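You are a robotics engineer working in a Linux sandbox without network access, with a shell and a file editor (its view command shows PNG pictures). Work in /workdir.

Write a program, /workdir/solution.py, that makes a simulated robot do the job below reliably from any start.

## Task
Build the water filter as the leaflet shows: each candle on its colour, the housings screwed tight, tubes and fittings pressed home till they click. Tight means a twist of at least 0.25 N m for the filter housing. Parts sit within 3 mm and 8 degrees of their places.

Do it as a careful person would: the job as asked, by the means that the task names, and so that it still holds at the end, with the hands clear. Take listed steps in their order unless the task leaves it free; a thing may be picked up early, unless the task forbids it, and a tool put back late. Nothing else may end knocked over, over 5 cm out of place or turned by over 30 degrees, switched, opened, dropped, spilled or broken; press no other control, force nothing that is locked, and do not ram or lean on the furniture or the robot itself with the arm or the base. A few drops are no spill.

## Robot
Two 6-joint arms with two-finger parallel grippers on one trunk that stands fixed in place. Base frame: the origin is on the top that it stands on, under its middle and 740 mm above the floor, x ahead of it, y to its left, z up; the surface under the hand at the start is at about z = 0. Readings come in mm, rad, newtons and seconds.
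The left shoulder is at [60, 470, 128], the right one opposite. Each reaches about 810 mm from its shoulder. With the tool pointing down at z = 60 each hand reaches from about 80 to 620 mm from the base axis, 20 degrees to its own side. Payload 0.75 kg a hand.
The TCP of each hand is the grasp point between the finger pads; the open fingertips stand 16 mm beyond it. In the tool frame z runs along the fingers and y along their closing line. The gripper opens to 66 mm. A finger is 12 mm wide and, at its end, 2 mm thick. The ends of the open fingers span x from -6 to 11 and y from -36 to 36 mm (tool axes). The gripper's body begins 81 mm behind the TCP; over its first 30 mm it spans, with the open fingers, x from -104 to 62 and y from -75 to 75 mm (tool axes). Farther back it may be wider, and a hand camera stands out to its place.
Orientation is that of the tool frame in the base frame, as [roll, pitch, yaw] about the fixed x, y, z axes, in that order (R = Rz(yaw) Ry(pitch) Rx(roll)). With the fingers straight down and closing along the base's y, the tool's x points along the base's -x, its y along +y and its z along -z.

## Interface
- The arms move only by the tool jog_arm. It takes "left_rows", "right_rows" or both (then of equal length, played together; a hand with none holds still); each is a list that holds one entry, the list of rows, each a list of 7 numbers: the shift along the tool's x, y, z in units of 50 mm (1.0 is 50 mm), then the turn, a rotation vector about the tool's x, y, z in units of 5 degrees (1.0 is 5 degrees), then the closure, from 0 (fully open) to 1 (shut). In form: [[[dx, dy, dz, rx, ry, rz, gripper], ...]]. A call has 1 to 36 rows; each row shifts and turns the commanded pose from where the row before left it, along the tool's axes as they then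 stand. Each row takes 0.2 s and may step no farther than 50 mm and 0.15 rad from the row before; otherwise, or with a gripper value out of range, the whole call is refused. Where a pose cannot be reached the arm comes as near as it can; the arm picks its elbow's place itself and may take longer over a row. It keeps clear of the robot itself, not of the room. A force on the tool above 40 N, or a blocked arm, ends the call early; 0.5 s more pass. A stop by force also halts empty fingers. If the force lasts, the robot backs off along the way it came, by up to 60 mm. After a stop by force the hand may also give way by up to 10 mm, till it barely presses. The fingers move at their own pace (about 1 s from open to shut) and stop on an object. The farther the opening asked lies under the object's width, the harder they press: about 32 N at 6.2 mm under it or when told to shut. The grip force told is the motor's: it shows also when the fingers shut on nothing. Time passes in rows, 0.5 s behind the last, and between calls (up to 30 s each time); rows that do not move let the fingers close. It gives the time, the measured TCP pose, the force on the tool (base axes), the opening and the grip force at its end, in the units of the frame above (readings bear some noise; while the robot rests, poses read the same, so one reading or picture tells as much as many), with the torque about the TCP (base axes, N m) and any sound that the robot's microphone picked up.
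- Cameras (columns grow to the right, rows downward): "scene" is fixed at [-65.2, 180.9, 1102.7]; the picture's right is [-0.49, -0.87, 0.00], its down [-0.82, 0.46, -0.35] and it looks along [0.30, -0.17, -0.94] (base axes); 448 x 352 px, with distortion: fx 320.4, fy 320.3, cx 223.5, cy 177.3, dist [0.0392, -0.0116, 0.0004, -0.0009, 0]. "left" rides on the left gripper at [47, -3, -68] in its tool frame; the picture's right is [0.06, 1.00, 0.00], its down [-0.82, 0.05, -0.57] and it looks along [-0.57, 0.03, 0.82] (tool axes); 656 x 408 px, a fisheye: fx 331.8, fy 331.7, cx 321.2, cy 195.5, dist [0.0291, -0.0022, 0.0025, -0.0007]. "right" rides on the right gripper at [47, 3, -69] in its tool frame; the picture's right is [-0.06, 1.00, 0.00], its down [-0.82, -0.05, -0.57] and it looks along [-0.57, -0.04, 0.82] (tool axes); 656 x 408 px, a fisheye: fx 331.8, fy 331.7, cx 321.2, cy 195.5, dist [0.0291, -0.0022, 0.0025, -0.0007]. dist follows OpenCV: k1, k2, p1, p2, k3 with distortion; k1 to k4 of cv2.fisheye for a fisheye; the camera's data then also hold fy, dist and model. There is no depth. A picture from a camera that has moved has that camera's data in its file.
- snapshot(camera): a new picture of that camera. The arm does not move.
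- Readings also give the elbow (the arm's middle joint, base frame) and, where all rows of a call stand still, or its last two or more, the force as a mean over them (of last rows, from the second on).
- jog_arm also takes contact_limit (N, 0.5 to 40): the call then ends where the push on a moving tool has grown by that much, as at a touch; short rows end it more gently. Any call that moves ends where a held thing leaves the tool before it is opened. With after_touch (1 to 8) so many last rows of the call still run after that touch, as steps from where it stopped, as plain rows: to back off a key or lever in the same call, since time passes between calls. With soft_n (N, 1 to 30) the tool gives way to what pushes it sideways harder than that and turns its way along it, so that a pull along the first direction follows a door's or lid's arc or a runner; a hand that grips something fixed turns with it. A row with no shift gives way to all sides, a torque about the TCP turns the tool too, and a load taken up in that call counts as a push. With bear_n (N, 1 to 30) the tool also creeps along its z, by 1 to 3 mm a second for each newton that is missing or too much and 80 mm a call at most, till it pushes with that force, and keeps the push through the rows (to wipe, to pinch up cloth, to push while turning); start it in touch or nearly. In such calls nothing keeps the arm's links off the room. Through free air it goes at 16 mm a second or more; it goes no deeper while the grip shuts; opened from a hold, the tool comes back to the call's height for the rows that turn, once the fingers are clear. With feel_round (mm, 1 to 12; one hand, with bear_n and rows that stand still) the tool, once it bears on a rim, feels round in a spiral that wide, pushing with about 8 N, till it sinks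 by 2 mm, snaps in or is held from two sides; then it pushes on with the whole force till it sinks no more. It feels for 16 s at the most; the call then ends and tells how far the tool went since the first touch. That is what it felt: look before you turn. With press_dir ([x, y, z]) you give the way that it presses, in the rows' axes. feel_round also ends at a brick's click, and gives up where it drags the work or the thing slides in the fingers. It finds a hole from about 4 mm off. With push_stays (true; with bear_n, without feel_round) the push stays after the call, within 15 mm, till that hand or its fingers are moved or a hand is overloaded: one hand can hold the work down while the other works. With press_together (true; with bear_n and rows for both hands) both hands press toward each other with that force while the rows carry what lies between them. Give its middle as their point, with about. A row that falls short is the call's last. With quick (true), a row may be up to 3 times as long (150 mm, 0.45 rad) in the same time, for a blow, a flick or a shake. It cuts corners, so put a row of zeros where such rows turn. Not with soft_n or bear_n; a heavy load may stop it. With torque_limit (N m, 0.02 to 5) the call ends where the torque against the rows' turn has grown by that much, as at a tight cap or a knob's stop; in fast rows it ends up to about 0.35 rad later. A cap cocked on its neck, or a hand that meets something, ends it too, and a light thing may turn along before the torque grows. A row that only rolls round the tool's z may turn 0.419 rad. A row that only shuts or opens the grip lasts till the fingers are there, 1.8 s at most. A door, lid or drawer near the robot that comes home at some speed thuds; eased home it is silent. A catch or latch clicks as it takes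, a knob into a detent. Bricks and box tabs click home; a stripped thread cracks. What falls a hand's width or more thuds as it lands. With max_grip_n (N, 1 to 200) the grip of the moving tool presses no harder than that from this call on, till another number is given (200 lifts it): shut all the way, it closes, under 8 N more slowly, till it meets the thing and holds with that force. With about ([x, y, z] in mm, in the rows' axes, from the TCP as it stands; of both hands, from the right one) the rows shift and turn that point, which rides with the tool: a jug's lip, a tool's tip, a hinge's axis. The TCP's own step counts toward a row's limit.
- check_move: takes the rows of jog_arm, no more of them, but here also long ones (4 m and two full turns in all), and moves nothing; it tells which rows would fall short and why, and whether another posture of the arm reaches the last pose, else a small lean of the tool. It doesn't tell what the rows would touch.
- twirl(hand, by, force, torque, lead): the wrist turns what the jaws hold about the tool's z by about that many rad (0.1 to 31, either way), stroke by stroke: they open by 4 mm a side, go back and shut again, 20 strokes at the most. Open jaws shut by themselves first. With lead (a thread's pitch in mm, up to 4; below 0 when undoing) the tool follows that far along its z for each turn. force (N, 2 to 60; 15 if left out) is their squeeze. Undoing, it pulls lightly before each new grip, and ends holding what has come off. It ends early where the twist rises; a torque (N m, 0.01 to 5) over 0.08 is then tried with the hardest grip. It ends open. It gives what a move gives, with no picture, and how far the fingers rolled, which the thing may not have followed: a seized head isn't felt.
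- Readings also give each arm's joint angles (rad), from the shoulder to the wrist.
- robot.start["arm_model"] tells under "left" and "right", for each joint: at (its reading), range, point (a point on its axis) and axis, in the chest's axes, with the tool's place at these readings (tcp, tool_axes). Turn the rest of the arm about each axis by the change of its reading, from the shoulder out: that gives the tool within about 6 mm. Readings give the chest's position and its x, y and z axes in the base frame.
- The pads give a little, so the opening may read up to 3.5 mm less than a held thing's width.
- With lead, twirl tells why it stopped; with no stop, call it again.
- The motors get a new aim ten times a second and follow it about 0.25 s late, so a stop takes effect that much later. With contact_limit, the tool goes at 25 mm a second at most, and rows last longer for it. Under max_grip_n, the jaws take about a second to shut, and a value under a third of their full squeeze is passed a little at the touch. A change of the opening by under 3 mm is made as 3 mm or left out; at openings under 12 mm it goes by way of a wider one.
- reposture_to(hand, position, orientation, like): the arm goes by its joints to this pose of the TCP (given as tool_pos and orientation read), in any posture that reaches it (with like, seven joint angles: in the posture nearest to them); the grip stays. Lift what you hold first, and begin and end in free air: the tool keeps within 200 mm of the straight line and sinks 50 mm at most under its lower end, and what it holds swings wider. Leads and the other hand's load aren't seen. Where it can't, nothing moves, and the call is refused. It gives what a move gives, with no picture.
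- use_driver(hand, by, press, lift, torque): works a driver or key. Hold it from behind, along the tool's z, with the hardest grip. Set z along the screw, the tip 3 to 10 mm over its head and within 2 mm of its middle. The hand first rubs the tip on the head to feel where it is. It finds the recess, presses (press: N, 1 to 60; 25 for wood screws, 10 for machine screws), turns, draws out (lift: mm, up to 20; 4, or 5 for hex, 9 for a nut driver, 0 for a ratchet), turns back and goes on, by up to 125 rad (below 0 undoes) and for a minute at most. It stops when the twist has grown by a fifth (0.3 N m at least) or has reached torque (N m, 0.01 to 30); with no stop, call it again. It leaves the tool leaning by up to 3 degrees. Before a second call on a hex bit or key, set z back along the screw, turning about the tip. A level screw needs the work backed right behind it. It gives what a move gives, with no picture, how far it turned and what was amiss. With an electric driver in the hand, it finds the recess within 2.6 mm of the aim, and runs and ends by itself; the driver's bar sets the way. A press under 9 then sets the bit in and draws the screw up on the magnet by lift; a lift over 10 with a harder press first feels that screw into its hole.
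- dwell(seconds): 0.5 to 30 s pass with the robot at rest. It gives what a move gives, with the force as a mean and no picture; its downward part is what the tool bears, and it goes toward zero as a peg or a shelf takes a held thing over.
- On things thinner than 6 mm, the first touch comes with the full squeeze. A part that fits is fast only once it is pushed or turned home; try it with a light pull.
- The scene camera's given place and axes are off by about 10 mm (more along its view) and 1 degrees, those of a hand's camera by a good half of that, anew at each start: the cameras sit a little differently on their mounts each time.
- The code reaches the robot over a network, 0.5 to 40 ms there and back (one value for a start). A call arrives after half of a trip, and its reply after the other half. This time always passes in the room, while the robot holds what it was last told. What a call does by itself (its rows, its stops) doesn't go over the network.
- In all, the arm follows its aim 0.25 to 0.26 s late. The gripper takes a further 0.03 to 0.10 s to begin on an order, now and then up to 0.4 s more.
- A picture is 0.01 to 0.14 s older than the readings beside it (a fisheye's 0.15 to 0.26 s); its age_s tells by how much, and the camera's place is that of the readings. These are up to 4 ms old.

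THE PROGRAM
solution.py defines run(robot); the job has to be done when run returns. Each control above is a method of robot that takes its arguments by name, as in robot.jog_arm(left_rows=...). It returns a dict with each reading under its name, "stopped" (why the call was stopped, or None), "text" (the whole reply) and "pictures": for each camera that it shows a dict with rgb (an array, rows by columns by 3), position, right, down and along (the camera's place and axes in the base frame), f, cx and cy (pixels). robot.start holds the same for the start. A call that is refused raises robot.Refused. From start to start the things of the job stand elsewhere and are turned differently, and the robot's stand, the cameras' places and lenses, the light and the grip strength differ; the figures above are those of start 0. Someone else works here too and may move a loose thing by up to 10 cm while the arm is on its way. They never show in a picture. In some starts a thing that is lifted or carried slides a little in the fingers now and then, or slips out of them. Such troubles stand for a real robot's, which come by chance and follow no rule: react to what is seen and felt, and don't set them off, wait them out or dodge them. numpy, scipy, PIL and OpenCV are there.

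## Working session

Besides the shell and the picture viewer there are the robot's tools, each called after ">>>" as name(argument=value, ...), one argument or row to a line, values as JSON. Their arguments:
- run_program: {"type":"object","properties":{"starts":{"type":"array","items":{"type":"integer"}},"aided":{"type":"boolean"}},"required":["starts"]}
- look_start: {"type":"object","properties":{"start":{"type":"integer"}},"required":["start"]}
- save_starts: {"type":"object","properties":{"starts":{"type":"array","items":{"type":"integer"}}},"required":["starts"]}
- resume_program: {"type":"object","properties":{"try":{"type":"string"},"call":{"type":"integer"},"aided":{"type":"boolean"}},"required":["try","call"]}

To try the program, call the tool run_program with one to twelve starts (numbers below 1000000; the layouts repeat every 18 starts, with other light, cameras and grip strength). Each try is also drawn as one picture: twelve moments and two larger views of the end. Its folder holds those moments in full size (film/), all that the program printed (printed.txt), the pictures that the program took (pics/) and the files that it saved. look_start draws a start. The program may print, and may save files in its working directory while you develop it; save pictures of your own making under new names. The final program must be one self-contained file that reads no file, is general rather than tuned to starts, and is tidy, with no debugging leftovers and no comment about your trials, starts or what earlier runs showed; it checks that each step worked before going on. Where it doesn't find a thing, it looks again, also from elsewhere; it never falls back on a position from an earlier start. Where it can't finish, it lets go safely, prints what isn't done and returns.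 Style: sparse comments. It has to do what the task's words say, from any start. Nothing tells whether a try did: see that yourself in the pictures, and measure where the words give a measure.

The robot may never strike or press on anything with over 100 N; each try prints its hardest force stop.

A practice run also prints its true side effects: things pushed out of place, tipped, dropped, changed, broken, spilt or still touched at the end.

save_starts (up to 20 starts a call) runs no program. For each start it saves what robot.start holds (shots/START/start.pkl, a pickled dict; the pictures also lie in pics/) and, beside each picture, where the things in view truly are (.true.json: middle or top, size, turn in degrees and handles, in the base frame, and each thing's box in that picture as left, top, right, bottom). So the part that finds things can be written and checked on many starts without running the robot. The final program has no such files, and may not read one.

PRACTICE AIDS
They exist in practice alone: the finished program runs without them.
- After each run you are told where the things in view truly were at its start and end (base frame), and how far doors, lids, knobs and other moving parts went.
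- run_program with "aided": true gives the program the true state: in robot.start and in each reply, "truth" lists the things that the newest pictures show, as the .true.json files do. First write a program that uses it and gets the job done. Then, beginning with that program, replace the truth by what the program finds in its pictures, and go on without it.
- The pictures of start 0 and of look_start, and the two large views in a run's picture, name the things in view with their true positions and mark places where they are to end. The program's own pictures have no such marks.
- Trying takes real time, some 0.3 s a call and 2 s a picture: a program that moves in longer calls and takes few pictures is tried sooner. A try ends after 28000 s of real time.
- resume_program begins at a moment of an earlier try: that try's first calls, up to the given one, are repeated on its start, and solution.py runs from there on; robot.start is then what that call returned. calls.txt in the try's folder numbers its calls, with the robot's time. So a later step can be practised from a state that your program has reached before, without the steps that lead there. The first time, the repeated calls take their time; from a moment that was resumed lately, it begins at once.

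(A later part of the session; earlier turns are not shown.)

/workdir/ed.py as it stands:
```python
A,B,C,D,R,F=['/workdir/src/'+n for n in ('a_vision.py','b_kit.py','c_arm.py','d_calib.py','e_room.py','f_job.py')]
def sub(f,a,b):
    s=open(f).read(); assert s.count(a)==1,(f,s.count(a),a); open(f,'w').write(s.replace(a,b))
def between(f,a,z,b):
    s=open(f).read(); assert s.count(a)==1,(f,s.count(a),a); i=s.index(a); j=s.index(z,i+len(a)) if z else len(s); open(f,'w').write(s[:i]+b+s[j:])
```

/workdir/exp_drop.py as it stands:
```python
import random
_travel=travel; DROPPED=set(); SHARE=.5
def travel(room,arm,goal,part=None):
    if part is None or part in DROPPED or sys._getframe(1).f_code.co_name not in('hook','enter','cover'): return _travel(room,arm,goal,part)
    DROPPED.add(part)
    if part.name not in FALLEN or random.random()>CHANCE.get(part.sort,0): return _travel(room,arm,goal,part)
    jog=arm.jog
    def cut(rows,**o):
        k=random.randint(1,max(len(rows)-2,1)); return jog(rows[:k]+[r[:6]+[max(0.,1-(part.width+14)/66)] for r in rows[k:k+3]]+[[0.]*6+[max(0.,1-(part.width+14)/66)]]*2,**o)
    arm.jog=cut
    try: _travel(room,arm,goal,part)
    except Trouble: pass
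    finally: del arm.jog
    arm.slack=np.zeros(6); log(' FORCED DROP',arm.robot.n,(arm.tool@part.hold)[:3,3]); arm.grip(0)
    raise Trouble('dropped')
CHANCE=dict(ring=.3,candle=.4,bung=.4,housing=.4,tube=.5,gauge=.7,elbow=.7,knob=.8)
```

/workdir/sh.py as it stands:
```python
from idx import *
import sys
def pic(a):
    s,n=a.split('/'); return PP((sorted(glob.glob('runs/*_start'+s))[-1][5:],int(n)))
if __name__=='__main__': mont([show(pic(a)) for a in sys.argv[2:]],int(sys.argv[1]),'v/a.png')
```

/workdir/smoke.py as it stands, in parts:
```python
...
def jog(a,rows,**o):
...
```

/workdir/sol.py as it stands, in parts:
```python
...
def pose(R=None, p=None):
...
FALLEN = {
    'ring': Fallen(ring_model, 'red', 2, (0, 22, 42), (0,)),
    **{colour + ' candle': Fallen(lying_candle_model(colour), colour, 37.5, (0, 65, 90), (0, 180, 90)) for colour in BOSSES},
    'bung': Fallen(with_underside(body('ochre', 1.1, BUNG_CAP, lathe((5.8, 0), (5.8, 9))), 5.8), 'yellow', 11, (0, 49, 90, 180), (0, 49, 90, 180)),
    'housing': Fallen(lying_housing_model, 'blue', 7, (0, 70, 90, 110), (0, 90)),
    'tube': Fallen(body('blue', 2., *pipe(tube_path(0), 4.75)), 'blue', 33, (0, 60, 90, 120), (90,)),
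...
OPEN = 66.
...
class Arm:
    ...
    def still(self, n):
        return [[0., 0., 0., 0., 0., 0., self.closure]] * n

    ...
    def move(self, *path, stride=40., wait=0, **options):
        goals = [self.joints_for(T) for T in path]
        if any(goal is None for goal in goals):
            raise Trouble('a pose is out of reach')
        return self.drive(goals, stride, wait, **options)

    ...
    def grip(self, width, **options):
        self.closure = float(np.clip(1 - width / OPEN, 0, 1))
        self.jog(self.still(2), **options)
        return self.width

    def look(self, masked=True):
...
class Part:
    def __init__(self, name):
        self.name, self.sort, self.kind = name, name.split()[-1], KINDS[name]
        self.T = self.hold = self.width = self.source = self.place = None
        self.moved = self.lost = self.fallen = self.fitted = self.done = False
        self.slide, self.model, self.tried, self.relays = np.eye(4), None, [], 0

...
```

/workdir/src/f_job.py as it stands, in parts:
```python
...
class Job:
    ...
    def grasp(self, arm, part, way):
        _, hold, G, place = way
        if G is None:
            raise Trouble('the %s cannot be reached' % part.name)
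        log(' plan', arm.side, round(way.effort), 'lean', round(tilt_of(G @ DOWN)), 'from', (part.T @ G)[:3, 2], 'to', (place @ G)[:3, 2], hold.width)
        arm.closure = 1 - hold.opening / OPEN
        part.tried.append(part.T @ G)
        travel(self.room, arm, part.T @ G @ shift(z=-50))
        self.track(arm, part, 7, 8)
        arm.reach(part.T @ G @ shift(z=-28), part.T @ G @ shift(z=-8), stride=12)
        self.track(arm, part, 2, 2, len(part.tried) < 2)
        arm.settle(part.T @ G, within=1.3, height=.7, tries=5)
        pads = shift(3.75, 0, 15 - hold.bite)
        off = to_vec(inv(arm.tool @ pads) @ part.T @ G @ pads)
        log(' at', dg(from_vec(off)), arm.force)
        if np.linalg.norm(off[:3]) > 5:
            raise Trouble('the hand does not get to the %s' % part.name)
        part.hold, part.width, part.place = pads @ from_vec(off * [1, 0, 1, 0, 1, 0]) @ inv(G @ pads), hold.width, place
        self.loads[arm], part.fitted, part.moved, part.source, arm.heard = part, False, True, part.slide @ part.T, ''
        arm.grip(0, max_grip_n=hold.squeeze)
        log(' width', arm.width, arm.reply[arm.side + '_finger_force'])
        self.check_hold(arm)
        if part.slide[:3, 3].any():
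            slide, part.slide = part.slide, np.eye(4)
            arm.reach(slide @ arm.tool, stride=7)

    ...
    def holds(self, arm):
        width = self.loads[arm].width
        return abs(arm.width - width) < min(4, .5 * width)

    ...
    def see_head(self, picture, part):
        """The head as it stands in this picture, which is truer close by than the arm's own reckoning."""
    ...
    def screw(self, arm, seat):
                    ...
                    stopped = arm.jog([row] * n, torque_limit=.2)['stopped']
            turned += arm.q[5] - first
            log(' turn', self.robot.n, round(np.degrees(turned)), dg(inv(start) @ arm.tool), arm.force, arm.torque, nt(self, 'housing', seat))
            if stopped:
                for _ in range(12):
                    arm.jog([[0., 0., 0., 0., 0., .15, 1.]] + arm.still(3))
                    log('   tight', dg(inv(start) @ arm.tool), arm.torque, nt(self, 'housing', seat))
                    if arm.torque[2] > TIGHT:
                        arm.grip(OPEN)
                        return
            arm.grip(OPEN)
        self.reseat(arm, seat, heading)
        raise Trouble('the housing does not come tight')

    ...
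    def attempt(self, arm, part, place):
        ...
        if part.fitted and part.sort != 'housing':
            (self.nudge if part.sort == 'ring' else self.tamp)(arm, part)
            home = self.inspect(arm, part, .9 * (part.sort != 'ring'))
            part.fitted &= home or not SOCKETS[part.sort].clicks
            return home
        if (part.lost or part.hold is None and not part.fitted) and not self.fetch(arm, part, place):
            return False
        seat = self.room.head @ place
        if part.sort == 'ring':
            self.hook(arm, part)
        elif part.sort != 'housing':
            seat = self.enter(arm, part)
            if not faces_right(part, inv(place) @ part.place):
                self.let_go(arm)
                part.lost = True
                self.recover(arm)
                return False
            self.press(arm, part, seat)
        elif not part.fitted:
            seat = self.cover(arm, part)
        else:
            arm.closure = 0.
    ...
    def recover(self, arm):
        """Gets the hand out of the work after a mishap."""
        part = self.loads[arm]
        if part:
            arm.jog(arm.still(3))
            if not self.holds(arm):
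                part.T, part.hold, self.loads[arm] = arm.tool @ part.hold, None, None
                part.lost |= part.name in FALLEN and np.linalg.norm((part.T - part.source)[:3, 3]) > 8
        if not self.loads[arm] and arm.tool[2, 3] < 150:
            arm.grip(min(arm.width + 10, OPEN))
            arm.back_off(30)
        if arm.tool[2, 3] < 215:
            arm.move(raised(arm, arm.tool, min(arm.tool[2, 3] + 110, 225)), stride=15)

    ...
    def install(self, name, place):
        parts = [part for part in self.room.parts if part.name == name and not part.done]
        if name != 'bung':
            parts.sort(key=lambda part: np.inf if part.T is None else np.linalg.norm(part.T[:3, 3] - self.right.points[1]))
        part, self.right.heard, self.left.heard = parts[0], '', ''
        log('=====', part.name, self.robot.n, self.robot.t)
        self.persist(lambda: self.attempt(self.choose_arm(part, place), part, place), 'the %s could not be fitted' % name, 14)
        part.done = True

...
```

View /workdir/v/a.png

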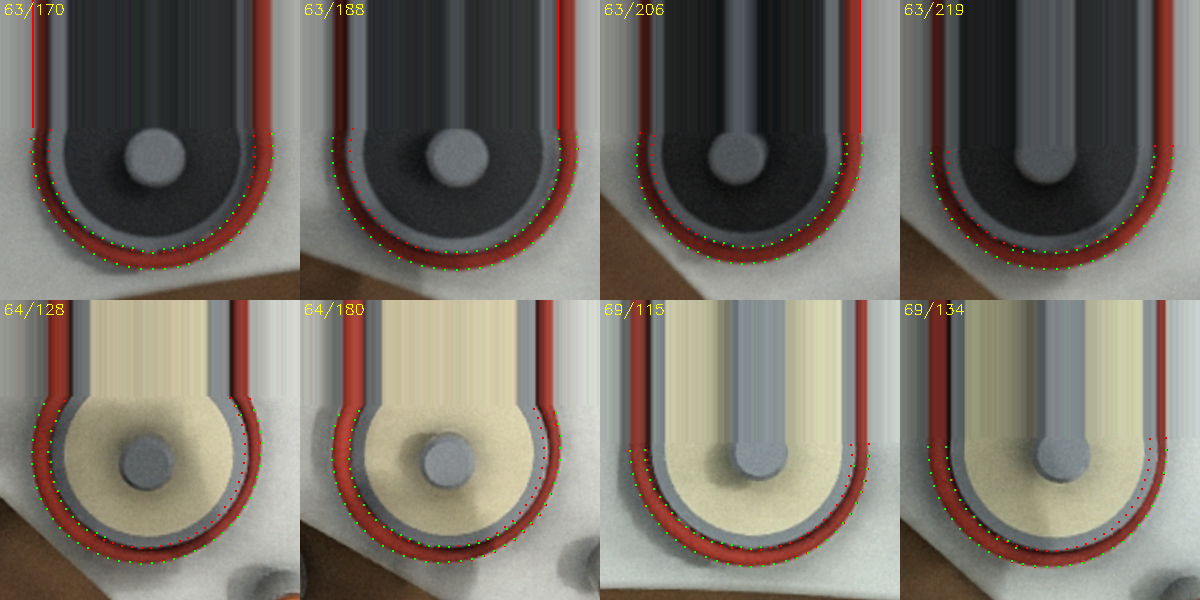

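```bash
cd /workdir && awk '/===== ring/{c++} c==1' runs/030_start66/log.txt | grep -E "nudge|AFTER|head" | cut -c1-170; echo; awk '/===== ring/{c++} c==2' runs/030_start70/log.txt | grep -E "nudge|AFTER|head" | cut -c1-170
```

```text
 head [ 0.96 -0.72 -0.76 -0.03 -0.02 -0.01] 53 115
 head [ 1.12 -0.3  -0.61 -0.04 -0.03  0.13] 92 159
 AFTER ring 95 [ 0.01 -0.28  9.32 14.65  9.36 -0.04] 78 90 TRUE [306.0, -79.0] z[27.0, 55.0] tilt 18 yaw -46.0 
 head [ 0.13 -0.43 -0.49 -0.18  0.01 -0.05] 191 215
 nudge [-0.56  0.38  4.66 -0.53 -0.58  0.22] [ 0.8 -0.1  6.1] TRUE [305.0, -78.0] z[29.0, 52.0] tilt 15 yaw -45.0
 nudge [ 0.45  0.55  5.7  -0.13 -0.29  0.33] [-3.8 -8.8  0.4] TRUE [305.0, -78.0] z[30.0, 51.0] tilt 13 yaw -45.0
 nudge [ 1.75  0.39  5.92  0.04 -0.12  0.15] [3.3 2.6 4.1] TRUE [305.0, -78.0] z[29.0, 51.0] tilt 13 yaw -44.0
 head [ 0.05 -0.62 -0.42 -0.17  0.02 -0.08] 246 264
 AFTER ring 112 [-0.07  0.01  7.63  8.38  8.78 -0.01] 63 77 TRUE [305.0, -78.0] z[29.0, 51.0] tilt 13 yaw -44.0 
 head [ 0.4  -0.44 -0.65 -0.13 -0.02 -0.06] 164 181
 nudge [ 0.25  1.19  5.89 -0.32 -0.25 -0.1 ] [ 0.8  2.3 13.2] TRUE [305.0, -78.0] z[30.0, 51.0] tilt 12 yaw -44.0
 nudge [ 0.44  1.29  6.   -0.21 -0.42 -0.22] [ 0.2 -1.1  7.8] TRUE [305.0, -78.0] z[30.0, 50.0] tilt 12 yaw -44.0
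 nudge [ 0.53  1.34  6.2  -0.21 -0.41  0.24] [ 4.7  4.8 12.6] TRUE [305.0, -78.0] z[30.0, 50.0] tilt 12 yaw -44.0
 head [ 0.43 -0.63 -0.52 -0.16  0.02 -0.05] 209 240
 AFTER ring 129 [-0.19 -0.05  7.8   7.81  8.    0.01] 65 78 TRUE [305.0, -78.0] z[30.0, 50.0] tilt 12 yaw -44.0 
 head [ 0.22 -0.3  -0.71 -0.1   0.02 -0.03] 159 180
 nudge [-1.38  1.7   6.35 -0.57 -0.65  0.25] [3.4 3.4 9.6] TRUE [305.0, -78.0] z[31.0, 50.0] tilt 11 yaw -44.0
 nudge [-1.27  1.76  6.38 -0.23 -0.76  0.08] [1.7 1.6 5.7] TRUE [305.0, -78.0] z[31.0, 50.0] tilt 11 yaw -44.0
 nudge [ 2.26  0.48  6.3  -0.17 -0.36  0.3 ] [6.8 8.4 4. ] TRUE [305.0, -78.0] z[31.0, 50.0] tilt 11 yaw -44.0
 head [ 0.1  -0.6  -0.54 -0.17  0.04 -0.08] 213 247
 AFTER ring 148 [-0.12 -0.14  7.6   9.25  4.95  0.06] 68 79 TRUE [305.0, -78.0] z[31.0, 50.0] tilt 11 yaw -44.0 
 head [ 0.15 -0.51 -0.41 -0.19  0.01 -0.06] 201 216
 nudge [-0.24  2.21  7.43 -0.28 -0.27  0.47] [4.4 4.  9.5] TRUE [305.0, -78.0] z[31.0, 50.0] tilt 12 yaw -42.0
 nudge [-0.04  2.24  7.51 -0.45 -0.45  0.08] [7.5 8.9 4. ] TRUE [305.0, -78.0] z[31.0, 50.0] tilt 12 yaw -42.0
 nudge [ 7.19  1.39 12.9   0.42  0.45 -0.45] [ 0.7 -0.4  2.5] TRUE [304.0, -78.0] z[31.0, 49.0] tilt 10 yaw -40.0
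 nudge [ 3.57  3.54 13.78 -0.79 -0.33  0.15] [2.  2.  2.5] TRUE [304.0, -78.0] z[31.0, 49.0] tilt 10 yaw -40.0
 head [ 0.11 -0.43 -0.44 -0.14  0.03 -0.05] 229 248
 AFTER ring 169 [-0.42  0.27  7.79 -8.38  5.21  0.02] 80 96 TRUE [304.0, -78.0] z[31.0, 49.0] tilt 10 yaw -40.0 
 head [ 0.95 -0.2  -0.44 -0.03 -0.04 -0.06] 107 144
 nudge [ 0.84 -1.38  9.1  -0.02 -0.12  0.15] [-0.5  0.5  4.6] TRUE [305.0, -78.0] z[32.0, 47.0] tilt 11 yaw -41.0
 nudge [ 1.2  -1.04 10.3  -0.08 -0.12  0.04] [4.6 8.2 2. ] TRUE [305.0, -78.0] z[32.0, 48.0] tilt 10 yaw -42.0
 nudge [ 1.93 -0.96 10.2   0.04 -0.18  0.04] [5.9 8.7 2.1] TRUE [304.0, -79.0] z[30.0, 34.0] tilt 0 yaw -41.0
 nudge [ 1.51 -2.35 10.03  0.33 -0.99  0.05] [-2.9 -2.7 10.4] TRUE [304.0, -79.0] z[30.0, 34.0] tilt 0 yaw -41.0
 head [ 0.88 -0.39 -0.18 -0.01 -0.06 -0.05] 132 168
 AFTER ring 190 [-0.69 -0.39 -0.01  0.3  -0.26  0.  ] 47 69 TRUE [304.0, -79.0] z[30.0, 34.0] tilt 0 yaw -41.0 

 head [ 1.12  0.38 -0.15 -0.09 -0.13  0.09] 62 87
 head [ 0.87  0.05  0.3  -0.02 -0.06 -0.07] 122 146
 AFTER ring 147 [ -0.09   0.52   9.36 -14.93   5.14  -0.28] 85 88 TRUE [321.0, -163.0] z[31.0, 53.0] tilt 16 yaw -49.0 
 head [ 1.41  0.1   0.49  0.07 -0.03 -0.07] 166 221
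 nudge [-2.31 -1.8   5.95  0.37 -0.46  0.08] [-0.2  2.1  7. ] TRUE [321.0, -164.0] z[31.0, 49.0] tilt 13 yaw -49.0
 nudge [-2.02 -1.67  6.35  0.43 -0.69 -0.43] [ 5.5 10.1  3.3] TRUE [321.0, -164.0] z[32.0, 48.0] tilt 12 yaw -49.0
 nudge [ 0.25 -1.18  6.45  0.49 -0.35 -0.15] [ 6.9 11.5  2.4] TRUE [321.0, -164.0] z[32.0, 48.0] tilt 12 yaw -49.0
 head [ 1.59 -0.02  0.51  0.03 -0.18 -0.06] 240 296
 AFTER ring 161 [ -0.27   0.12   7.71 -11.61   1.3   -0.15] 66 79 TRUE [321.0, -164.0] z[32.0, 48.0] tilt 12 yaw -49.0 
 head [ 2.05  0.1   0.54  0.07 -0.13 -0.06] 178 252
 nudge [ 1.08 -1.87  6.32  0.57 -0.24  0.15] [ 0.9 -0.1  4.1] TRUE [321.0, -164.0] z[32.0, 48.0] tilt 12 yaw -49.0
 nudge [ 1.21 -1.62  6.72  0.28 -0.07 -0.08] [-5.7 -4.6  1.1] TRUE [321.0, -164.0] z[32.0, 48.0] tilt 12 yaw -49.0
 nudge [ 1.27 -1.81  6.82  0.17 -0.36 -0.13] [-1.9 -0.1  6.4] TRUE [321.0, -164.0] z[32.0, 48.0] tilt 12 yaw -49.0
 head [ 1.99  0.1   0.53 -0.02 -0.24 -0.02] 226 315
 AFTER ring 177 [ -0.29   0.     8.03 -11.22   1.86  -0.03] 69 80 TRUE [321.0, -164.0] z[33.0, 48.0] tilt 12 yaw -49.0 
 head [ 1.66  0.22  0.59  0.04 -0.12 -0.11] 169 240
 nudge [-0.07 -0.17  6.88  0.06  0.07 -0.37] [0.9 0.3 8.6] TRUE [321.0, -164.0] z[33.0, 48.0] tilt 11 yaw -49.0
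 nudge [ 0.1  -0.44  6.98  0.01 -0.33 -0.25] [ 1.2  3.1 14.4] TRUE [321.0, -164.0] z[32.0, 49.0] tilt 11 yaw -49.0
 nudge [ 0.3  -0.8   6.98  0.07 -0.39 -0.19] [ 0.5  4.2 14.2] TRUE [321.0, -164.0] z[32.0, 49.0] tilt 11 yaw -49.0
 head [ 1.47  0.13  0.62  0.02 -0.2  -0.16] 210 308
 AFTER ring 190 [-0.26 -0.36  8.38 -9.99  2.86  0.  ] 68 82 TRUE [321.0, -164.0] z[33.0, 48.0] tilt 10 yaw -49.0 
 head [ 1.62  0.23  0.27  0.13 -0.07 -0.1 ] 166 217
 nudge [ 0.71  0.48  9.81 -0.21 -0.01 -0.17] [0.  1.5 4.6] TRUE [321.0, -164.0] z[31.0, 49.0] tilt 10 yaw -48.0
 nudge [ 0.92  0.4  10.31 -0.32 -0.01 -0.57] [-1.1  2.   5.5] TRUE [322.0, -164.0] z[30.0, 34.0] tilt 0 yaw -48.0
 nudge [ 1.02  0.42 10.41  0.03 -0.    0.28] [1.2 4.5 9.9] TRUE [322.0, -164.0] z[30.0, 34.0] tilt 0 yaw -48.0
 nudge [ 3.91 -1.4  16.4   0.1  -0.23 -0.  ] [1.9 2.7 4.9] TRUE [322.0, -164.0] z[30.0, 34.0] tilt 0 yaw -48.0
 head [ 1.69  0.13  0.56  0.11 -0.22 -0.14] 217 301
 AFTER ring 210 [-0.11 -0.72  0.08 -0.01  0.12  0.  ] 45 68 TRUE [322.0, -164.0] z[30.0, 34.0] tilt 0 yaw -48.0 
```

```bash
cd /workdir && awk '/===== knob/{c++} c==1' runs/030_start65/log.txt | head -12 | cut -c1-170;  awk '/===== knob/{c++} c==1' runs/030_start71/log.txt | head -12 | cut -c1-170; python3 sh.py 2 65/832 65/835 71/875 71/878
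```

```text
===== knob 829 1079.3
 plan right 5 lean 15 from [-0.07 -0.25 -0.97] to [ 0.25 -0.08 -0.97] 26
 track 835 [0. 0. 0. 0. 0. 0.] 0 123
 TROUBLE 835 the knob is not where it was
 plan right 6 lean 15 from [ 0.05 -0.25 -0.97] to [ 0.25 -0.05 -0.97] 26
 track 844 [ 1.33  0.72 -0.29 -0.01 -0.   -3.57] 123 123
 track 847 [-0.2   0.23  0.14  0.02 -0.02  0.02] 98 98
 at [-0.03 -0.3   0.33 -0.02 -0.53 -0.29] [1.8 0.9 3.5]
 width 25.8 32.9
 hand 854 [-0.54  0.08 -1.24 -0.   -0.14  0.06] 57 57
 spare 6.0
 head [ 0.02  1.19  0.08  0.06  0.03 -0.1 ] 68 73
===== knob 872 1115.7
 plan right 5 lean 15 from [-0.07 -0.25 -0.97] to [ 0.25 -0.08 -0.97] 26
 track 878 [0. 0. 0. 0. 0. 0.] 0 111
 TROUBLE 878 the knob is not where it was
 plan right 6 lean 25 from [ 0.12 -0.41 -0.91] to [ 0.41 -0.09 -0.91] 26
 track 887 [-0.43 -0.07  0.75 -0.02 -0.02  7.92] 98 98
 track 890 [-0.27 -0.01  1.17  0.03 -0.03  0.6 ] 122 122
 at [ 0.77 -0.23 -0.27 -0.13  0.04  0.02] [1.3 0.1 2.7]
 width 25.9 32.3
 hand 897 [ 0.66 -0.15 -1.07  0.   -0.5  -0.01] 80 80
 spare 8.5
 head [ 0.77 -1.46 -0.15 -0.01 -0.05 -0.2 ] 88 94
```

View /workdir/v/a.png

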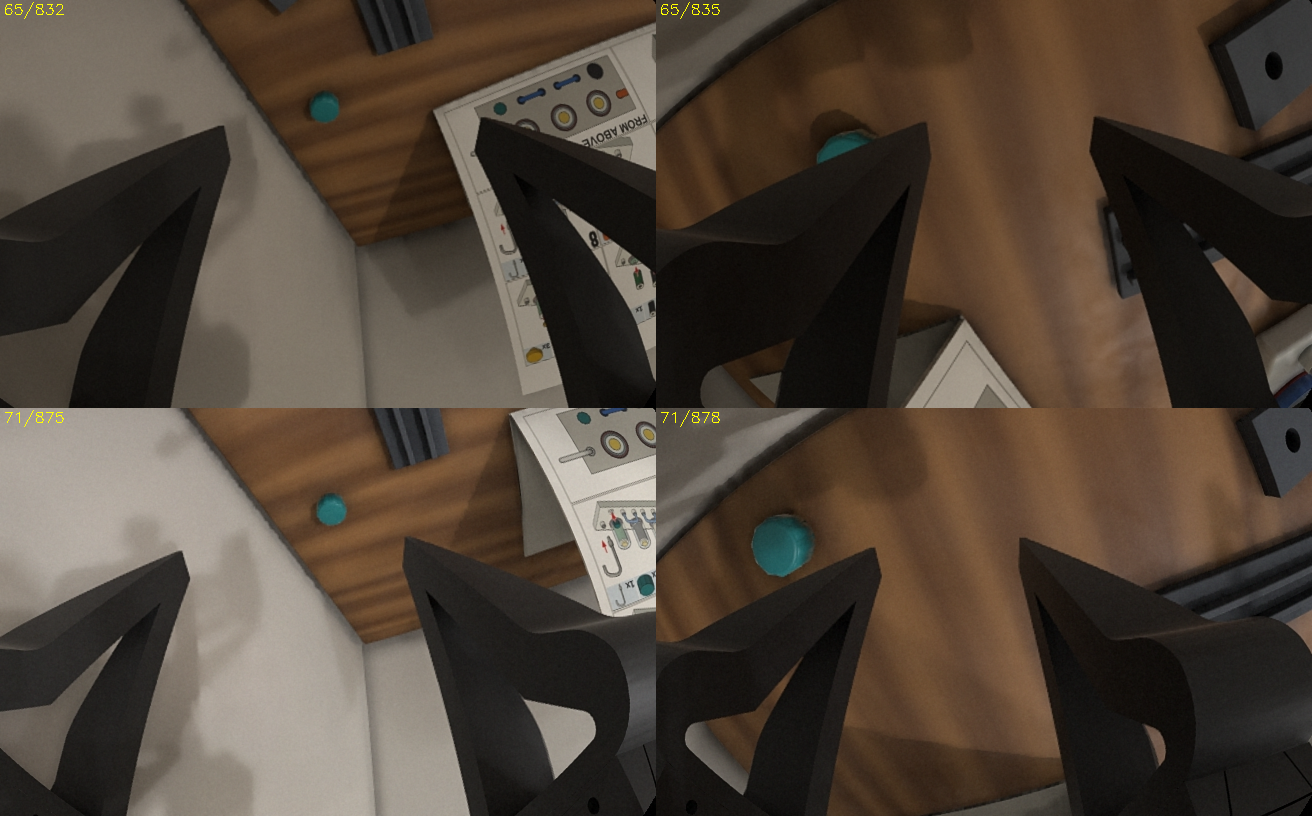

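```bash
cd /workdir && python3 - <<'E'
from ed import *
sub(F,"""        arm.grip(OPEN)
        picture = arm.look()
        head = self.see_head(picture, part)
""","""        if part.sort == 'ring':
            arm.move(pose(p=(part.T - arm.tool)[:3, 3] * [1, 1, 0]) @ arm.tool)
        arm.grip(OPEN)
        picture = arm.look()
        head = self.see_head(picture, part)
""")
sub(F,"""            arm.jog(arm.still(3))
            if not self.holds(arm):
""","""            arm.jog(arm.still(3))
            part.mishaps += 1
            part.lost |= part.name in FALLEN and part.mishaps > 1
            if not self.holds(arm):
""")
sub(F,"""self.loads[arm], part.fitted, part.moved, part.source, arm.heard = part, False, True, part.slide @ part.T, ''
""","""part.fitted, part.moved, part.mishaps, part.source = False, True, 0, part.slide @ part.T
        self.loads[arm], arm.heard = part, ''
""")
sub(R,"self.slide, self.model, self.tried, self.relays = np.eye(4), None, [], 0","self.slide, self.model, self.tried, self.relays, self.mishaps = np.eye(4), None, [], 0, 0")
sub(F,"could not be fitted' % name, 14)","could not be fitted' % name, 20)")
E
cat smoke.py | head -60; cat build.py
```

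```text
import sys,random,collections
from off import *
import sol
random.seed(int(sys.argv[1])); BAD=float(sys.argv[2])
J=job('runs/024_start8/s0061.pkl'); R=J.room; calls=collections.Counter()
class Pic:
    n=0; camera=np.eye(4)
    def behind(s,p): return s
def jog(a,rows,**o):
    T=a.chain(a.q)[0]; J.robot.n+=1
    for r in rows:
        assert np.linalg.norm(r[:3])<=1 and (np.linalg.norm(r[3:6])*5<=8.6 or abs(r[5])*5<24) and 0<=r[6]<=1,r
        T=T@from_vec(np.array(r[:6])*spread(50,5))
    q=a.solve(T,getattr(a,'want',a.q)); a.q=a.want=q
    p=J.loads[a]; a.width=max(66*(1-rows[-1][6]),(p.width if not getattr(p,'gone',0) else 0) if p else 53 if sys._getframe(2).f_code.co_name=='screw' else 0)
    a.force=np.zeros(3); a.torque=np.array([0,0,random.random()]); a.reply={'stopped':'x' if 'torque_limit' in o and random.random()<.5 else None,a.side+'_finger_force':0}
    if sys._getframe(1).f_code.co_name=='bear' and random.random()<.15: a.heard+='snap'
    return a.reply
dr=Arm.drive
def drive(a,goals,*x,**k): a.want=goals[-1]; a.slack=0*a.slack; return dr(a,goals,*x,**k)
sol.PLAY=0*sol.PLAY
Arm.jog=jog; Arm.drive=drive; Arm.look=lambda a:Pic(); Arm.may_go=lambda a,T:True
def refine(p,m,T,*a,**k):
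    f=sys._getframe(1).f_code.co_name; calls[f]+=1; m(np.array([60.,20,150]))
    if f=='inspect' and random.random()<.4: T=T@shift(z=5)@turn('x',10)
    return Fit(T,10 if random.random()<BAD else 100,120)
sol.refine=refine; R.update=lambda p:[q for q in R.parts if random.random()>BAD]
sol.log=lambda *a: print(*a,end=' | ') if 'TROUBLE' in a[0] or '===' in a[0] else None
for a in (J.right,J.left): a.q=a.joints_for(hand_at([280,np.sign(a.points[0,1])*400,260])); a.heard=''
J.prepare=lambda:None; J.robot.Refused=KeyboardInterrupt; sol.Job=lambda r:J
for name,place in STEPS[:int(sys.argv[3])]:
    p=next(p for p in R.parts if p.name==name and not p.done); p.done=p.fitted=True; p.place=place; p.T=R.head@place
del sol.STEPS[:int(sys.argv[3])]

tv=sol.travel; dropped=set()
def travel(room,arm,goal,part=None):
    try: tv(room,arm,goal,part)
    except Trouble:
        pickle.dump((arm.side,arm.q,goal,room.parts.index(part) if part else None,[{k:v for k,v in vars(p).items() if k not in('kind','model')} for p in room.parts],arm.width),open('noway%s.pkl'%sys.argv[1],'wb')); raise
    if part and part.name in FALLEN and part not in dropped and random.random()<float(sys.argv[4]):
        dropped.add(part); part.gone=1; T=upright([random.uniform(150,230),random.uniform(-250,60),0],random.uniform(0,360))@turn('y',random.choice(FALLEN[part.name].tilts))
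        part.truly=shift(z=-part.lowest(T))@T; raise Trouble('drop')
sol.travel=travel
lg=Job.let_go
def let_go(s,a): p=s.loads[a]; lg(s,a); p.truly=p.T
Job.let_go=let_go
def sf(p,part): part.gone=0; return [Fit(getattr(part,'truly',part.T),100,120)]
R.sight_fallen=sf; R.pin_down=lambda ps,part: sf(0,part)[0]; R.map_ground=lambda *a:None; R.ground[:]=0; R.ground.flat[R.on_plate(CELLS.reshape(-1,3))]=30; R.ground[CELLS[...,0]>360]=22
sol.log=lambda *a: print(*[round(v) if isinstance(v,float) and v<1e9 else v for v in a[:3]],end=' | ') if a[0] in(' TROUBLE','=====',' relay?',' plan') else None
sol.dg=dg; sol.run(J.robot); print(calls)
import sys,glob,base64
s=''.join(open(f).read() for f in sorted(glob.glob('/workdir/src/*.py')))
clean=''.join(l for l in s.splitlines(True) if not l.strip().startswith('log(') and not l.rstrip().endswith('#dev'))
open('/workdir/sol.py','w').write(s+'\ndef log(*a): pass\ndef nt(*a): pass\ndef dg(*a): pass\ndef noway(*a): pass\n')
if len(sys.argv)==1: s=clean
if len(sys.argv)>1:
    s+=open('/workdir/dev.py').read()
    for f in sys.argv[1:]:
        s+=open(f).read() if f.endswith('.py') else 'STATE = %r\n'%base64.b64encode(open(f,'rb').read())
open('/workdir/solution.py','w').write(s)
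```

```bash
cd /workdir && export OMP_NUM_THREADS=1; (timeout 500 python3 smoke.py 3 .05 0 .3 | cut -c1-1500 | tail -c 1500); python3 build.py exp.py exp_drop.py
```

```text
==== ring 93 |  plan right 11 |  TROUBLE 100 drop |  plan right 4 |  TROUBLE 133 the head is not where it was |  TROUBLE 149 the head is not where it was |  TROUBLE 165 the head is not where it was | ===== cream candle 181 |  plan right 1 | ===== black candle 198 |  plan right 6 | ===== green candle 222 |  plan right 1 |  plan right 5 | ===== bung 254 |  plan right 10 |  TROUBLE 262 the head is not where it was |  TROUBLE 265 drop |  plan right 11 | ===== bung 286 |  plan right 5 |  TROUBLE 288 the bung is not where it was |  plan right 5 | ===== bung 323 |  plan right 5 |  TROUBLE 331 drop |  relay? inf 89 |  plan right 89 |  TROUBLE 338 the bung is not where it was |  relay? inf 92 |  plan right 92 |  plan right 22 | ===== housing 375 |  plan right 1 | ===== housing 416 |  plan right 0 | ===== housing 440 |  plan right 0 |  TROUBLE 447 drop |  relay? inf 71 |  plan right 71 |  plan right 2 |  TROUBLE 474 the head is not where it was | ===== tube 506 |  plan right 6 |  TROUBLE 513 drop |  plan right 23 |  TROUBLE 535 the tube has missed its socket |  TROUBLE 546 the tube has missed its socket | ===== tube 559 |  plan right 3 | ===== gauge 576 |  plan left 3 |  TROUBLE 591 the gauge has missed its socket |  TROUBLE 601 the gauge has missed its socket |  TROUBLE 611 the gauge has missed its socket |  TROUBLE 614 drop |  plan right 11 |  plan right 5 |  TROUBLE 649 the gau
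Counter({'see_head': 78, 'see_hold': 70, 'track': 63, 'inspect': 26, 'find_head_again': 6, 'confirm': 1})
```

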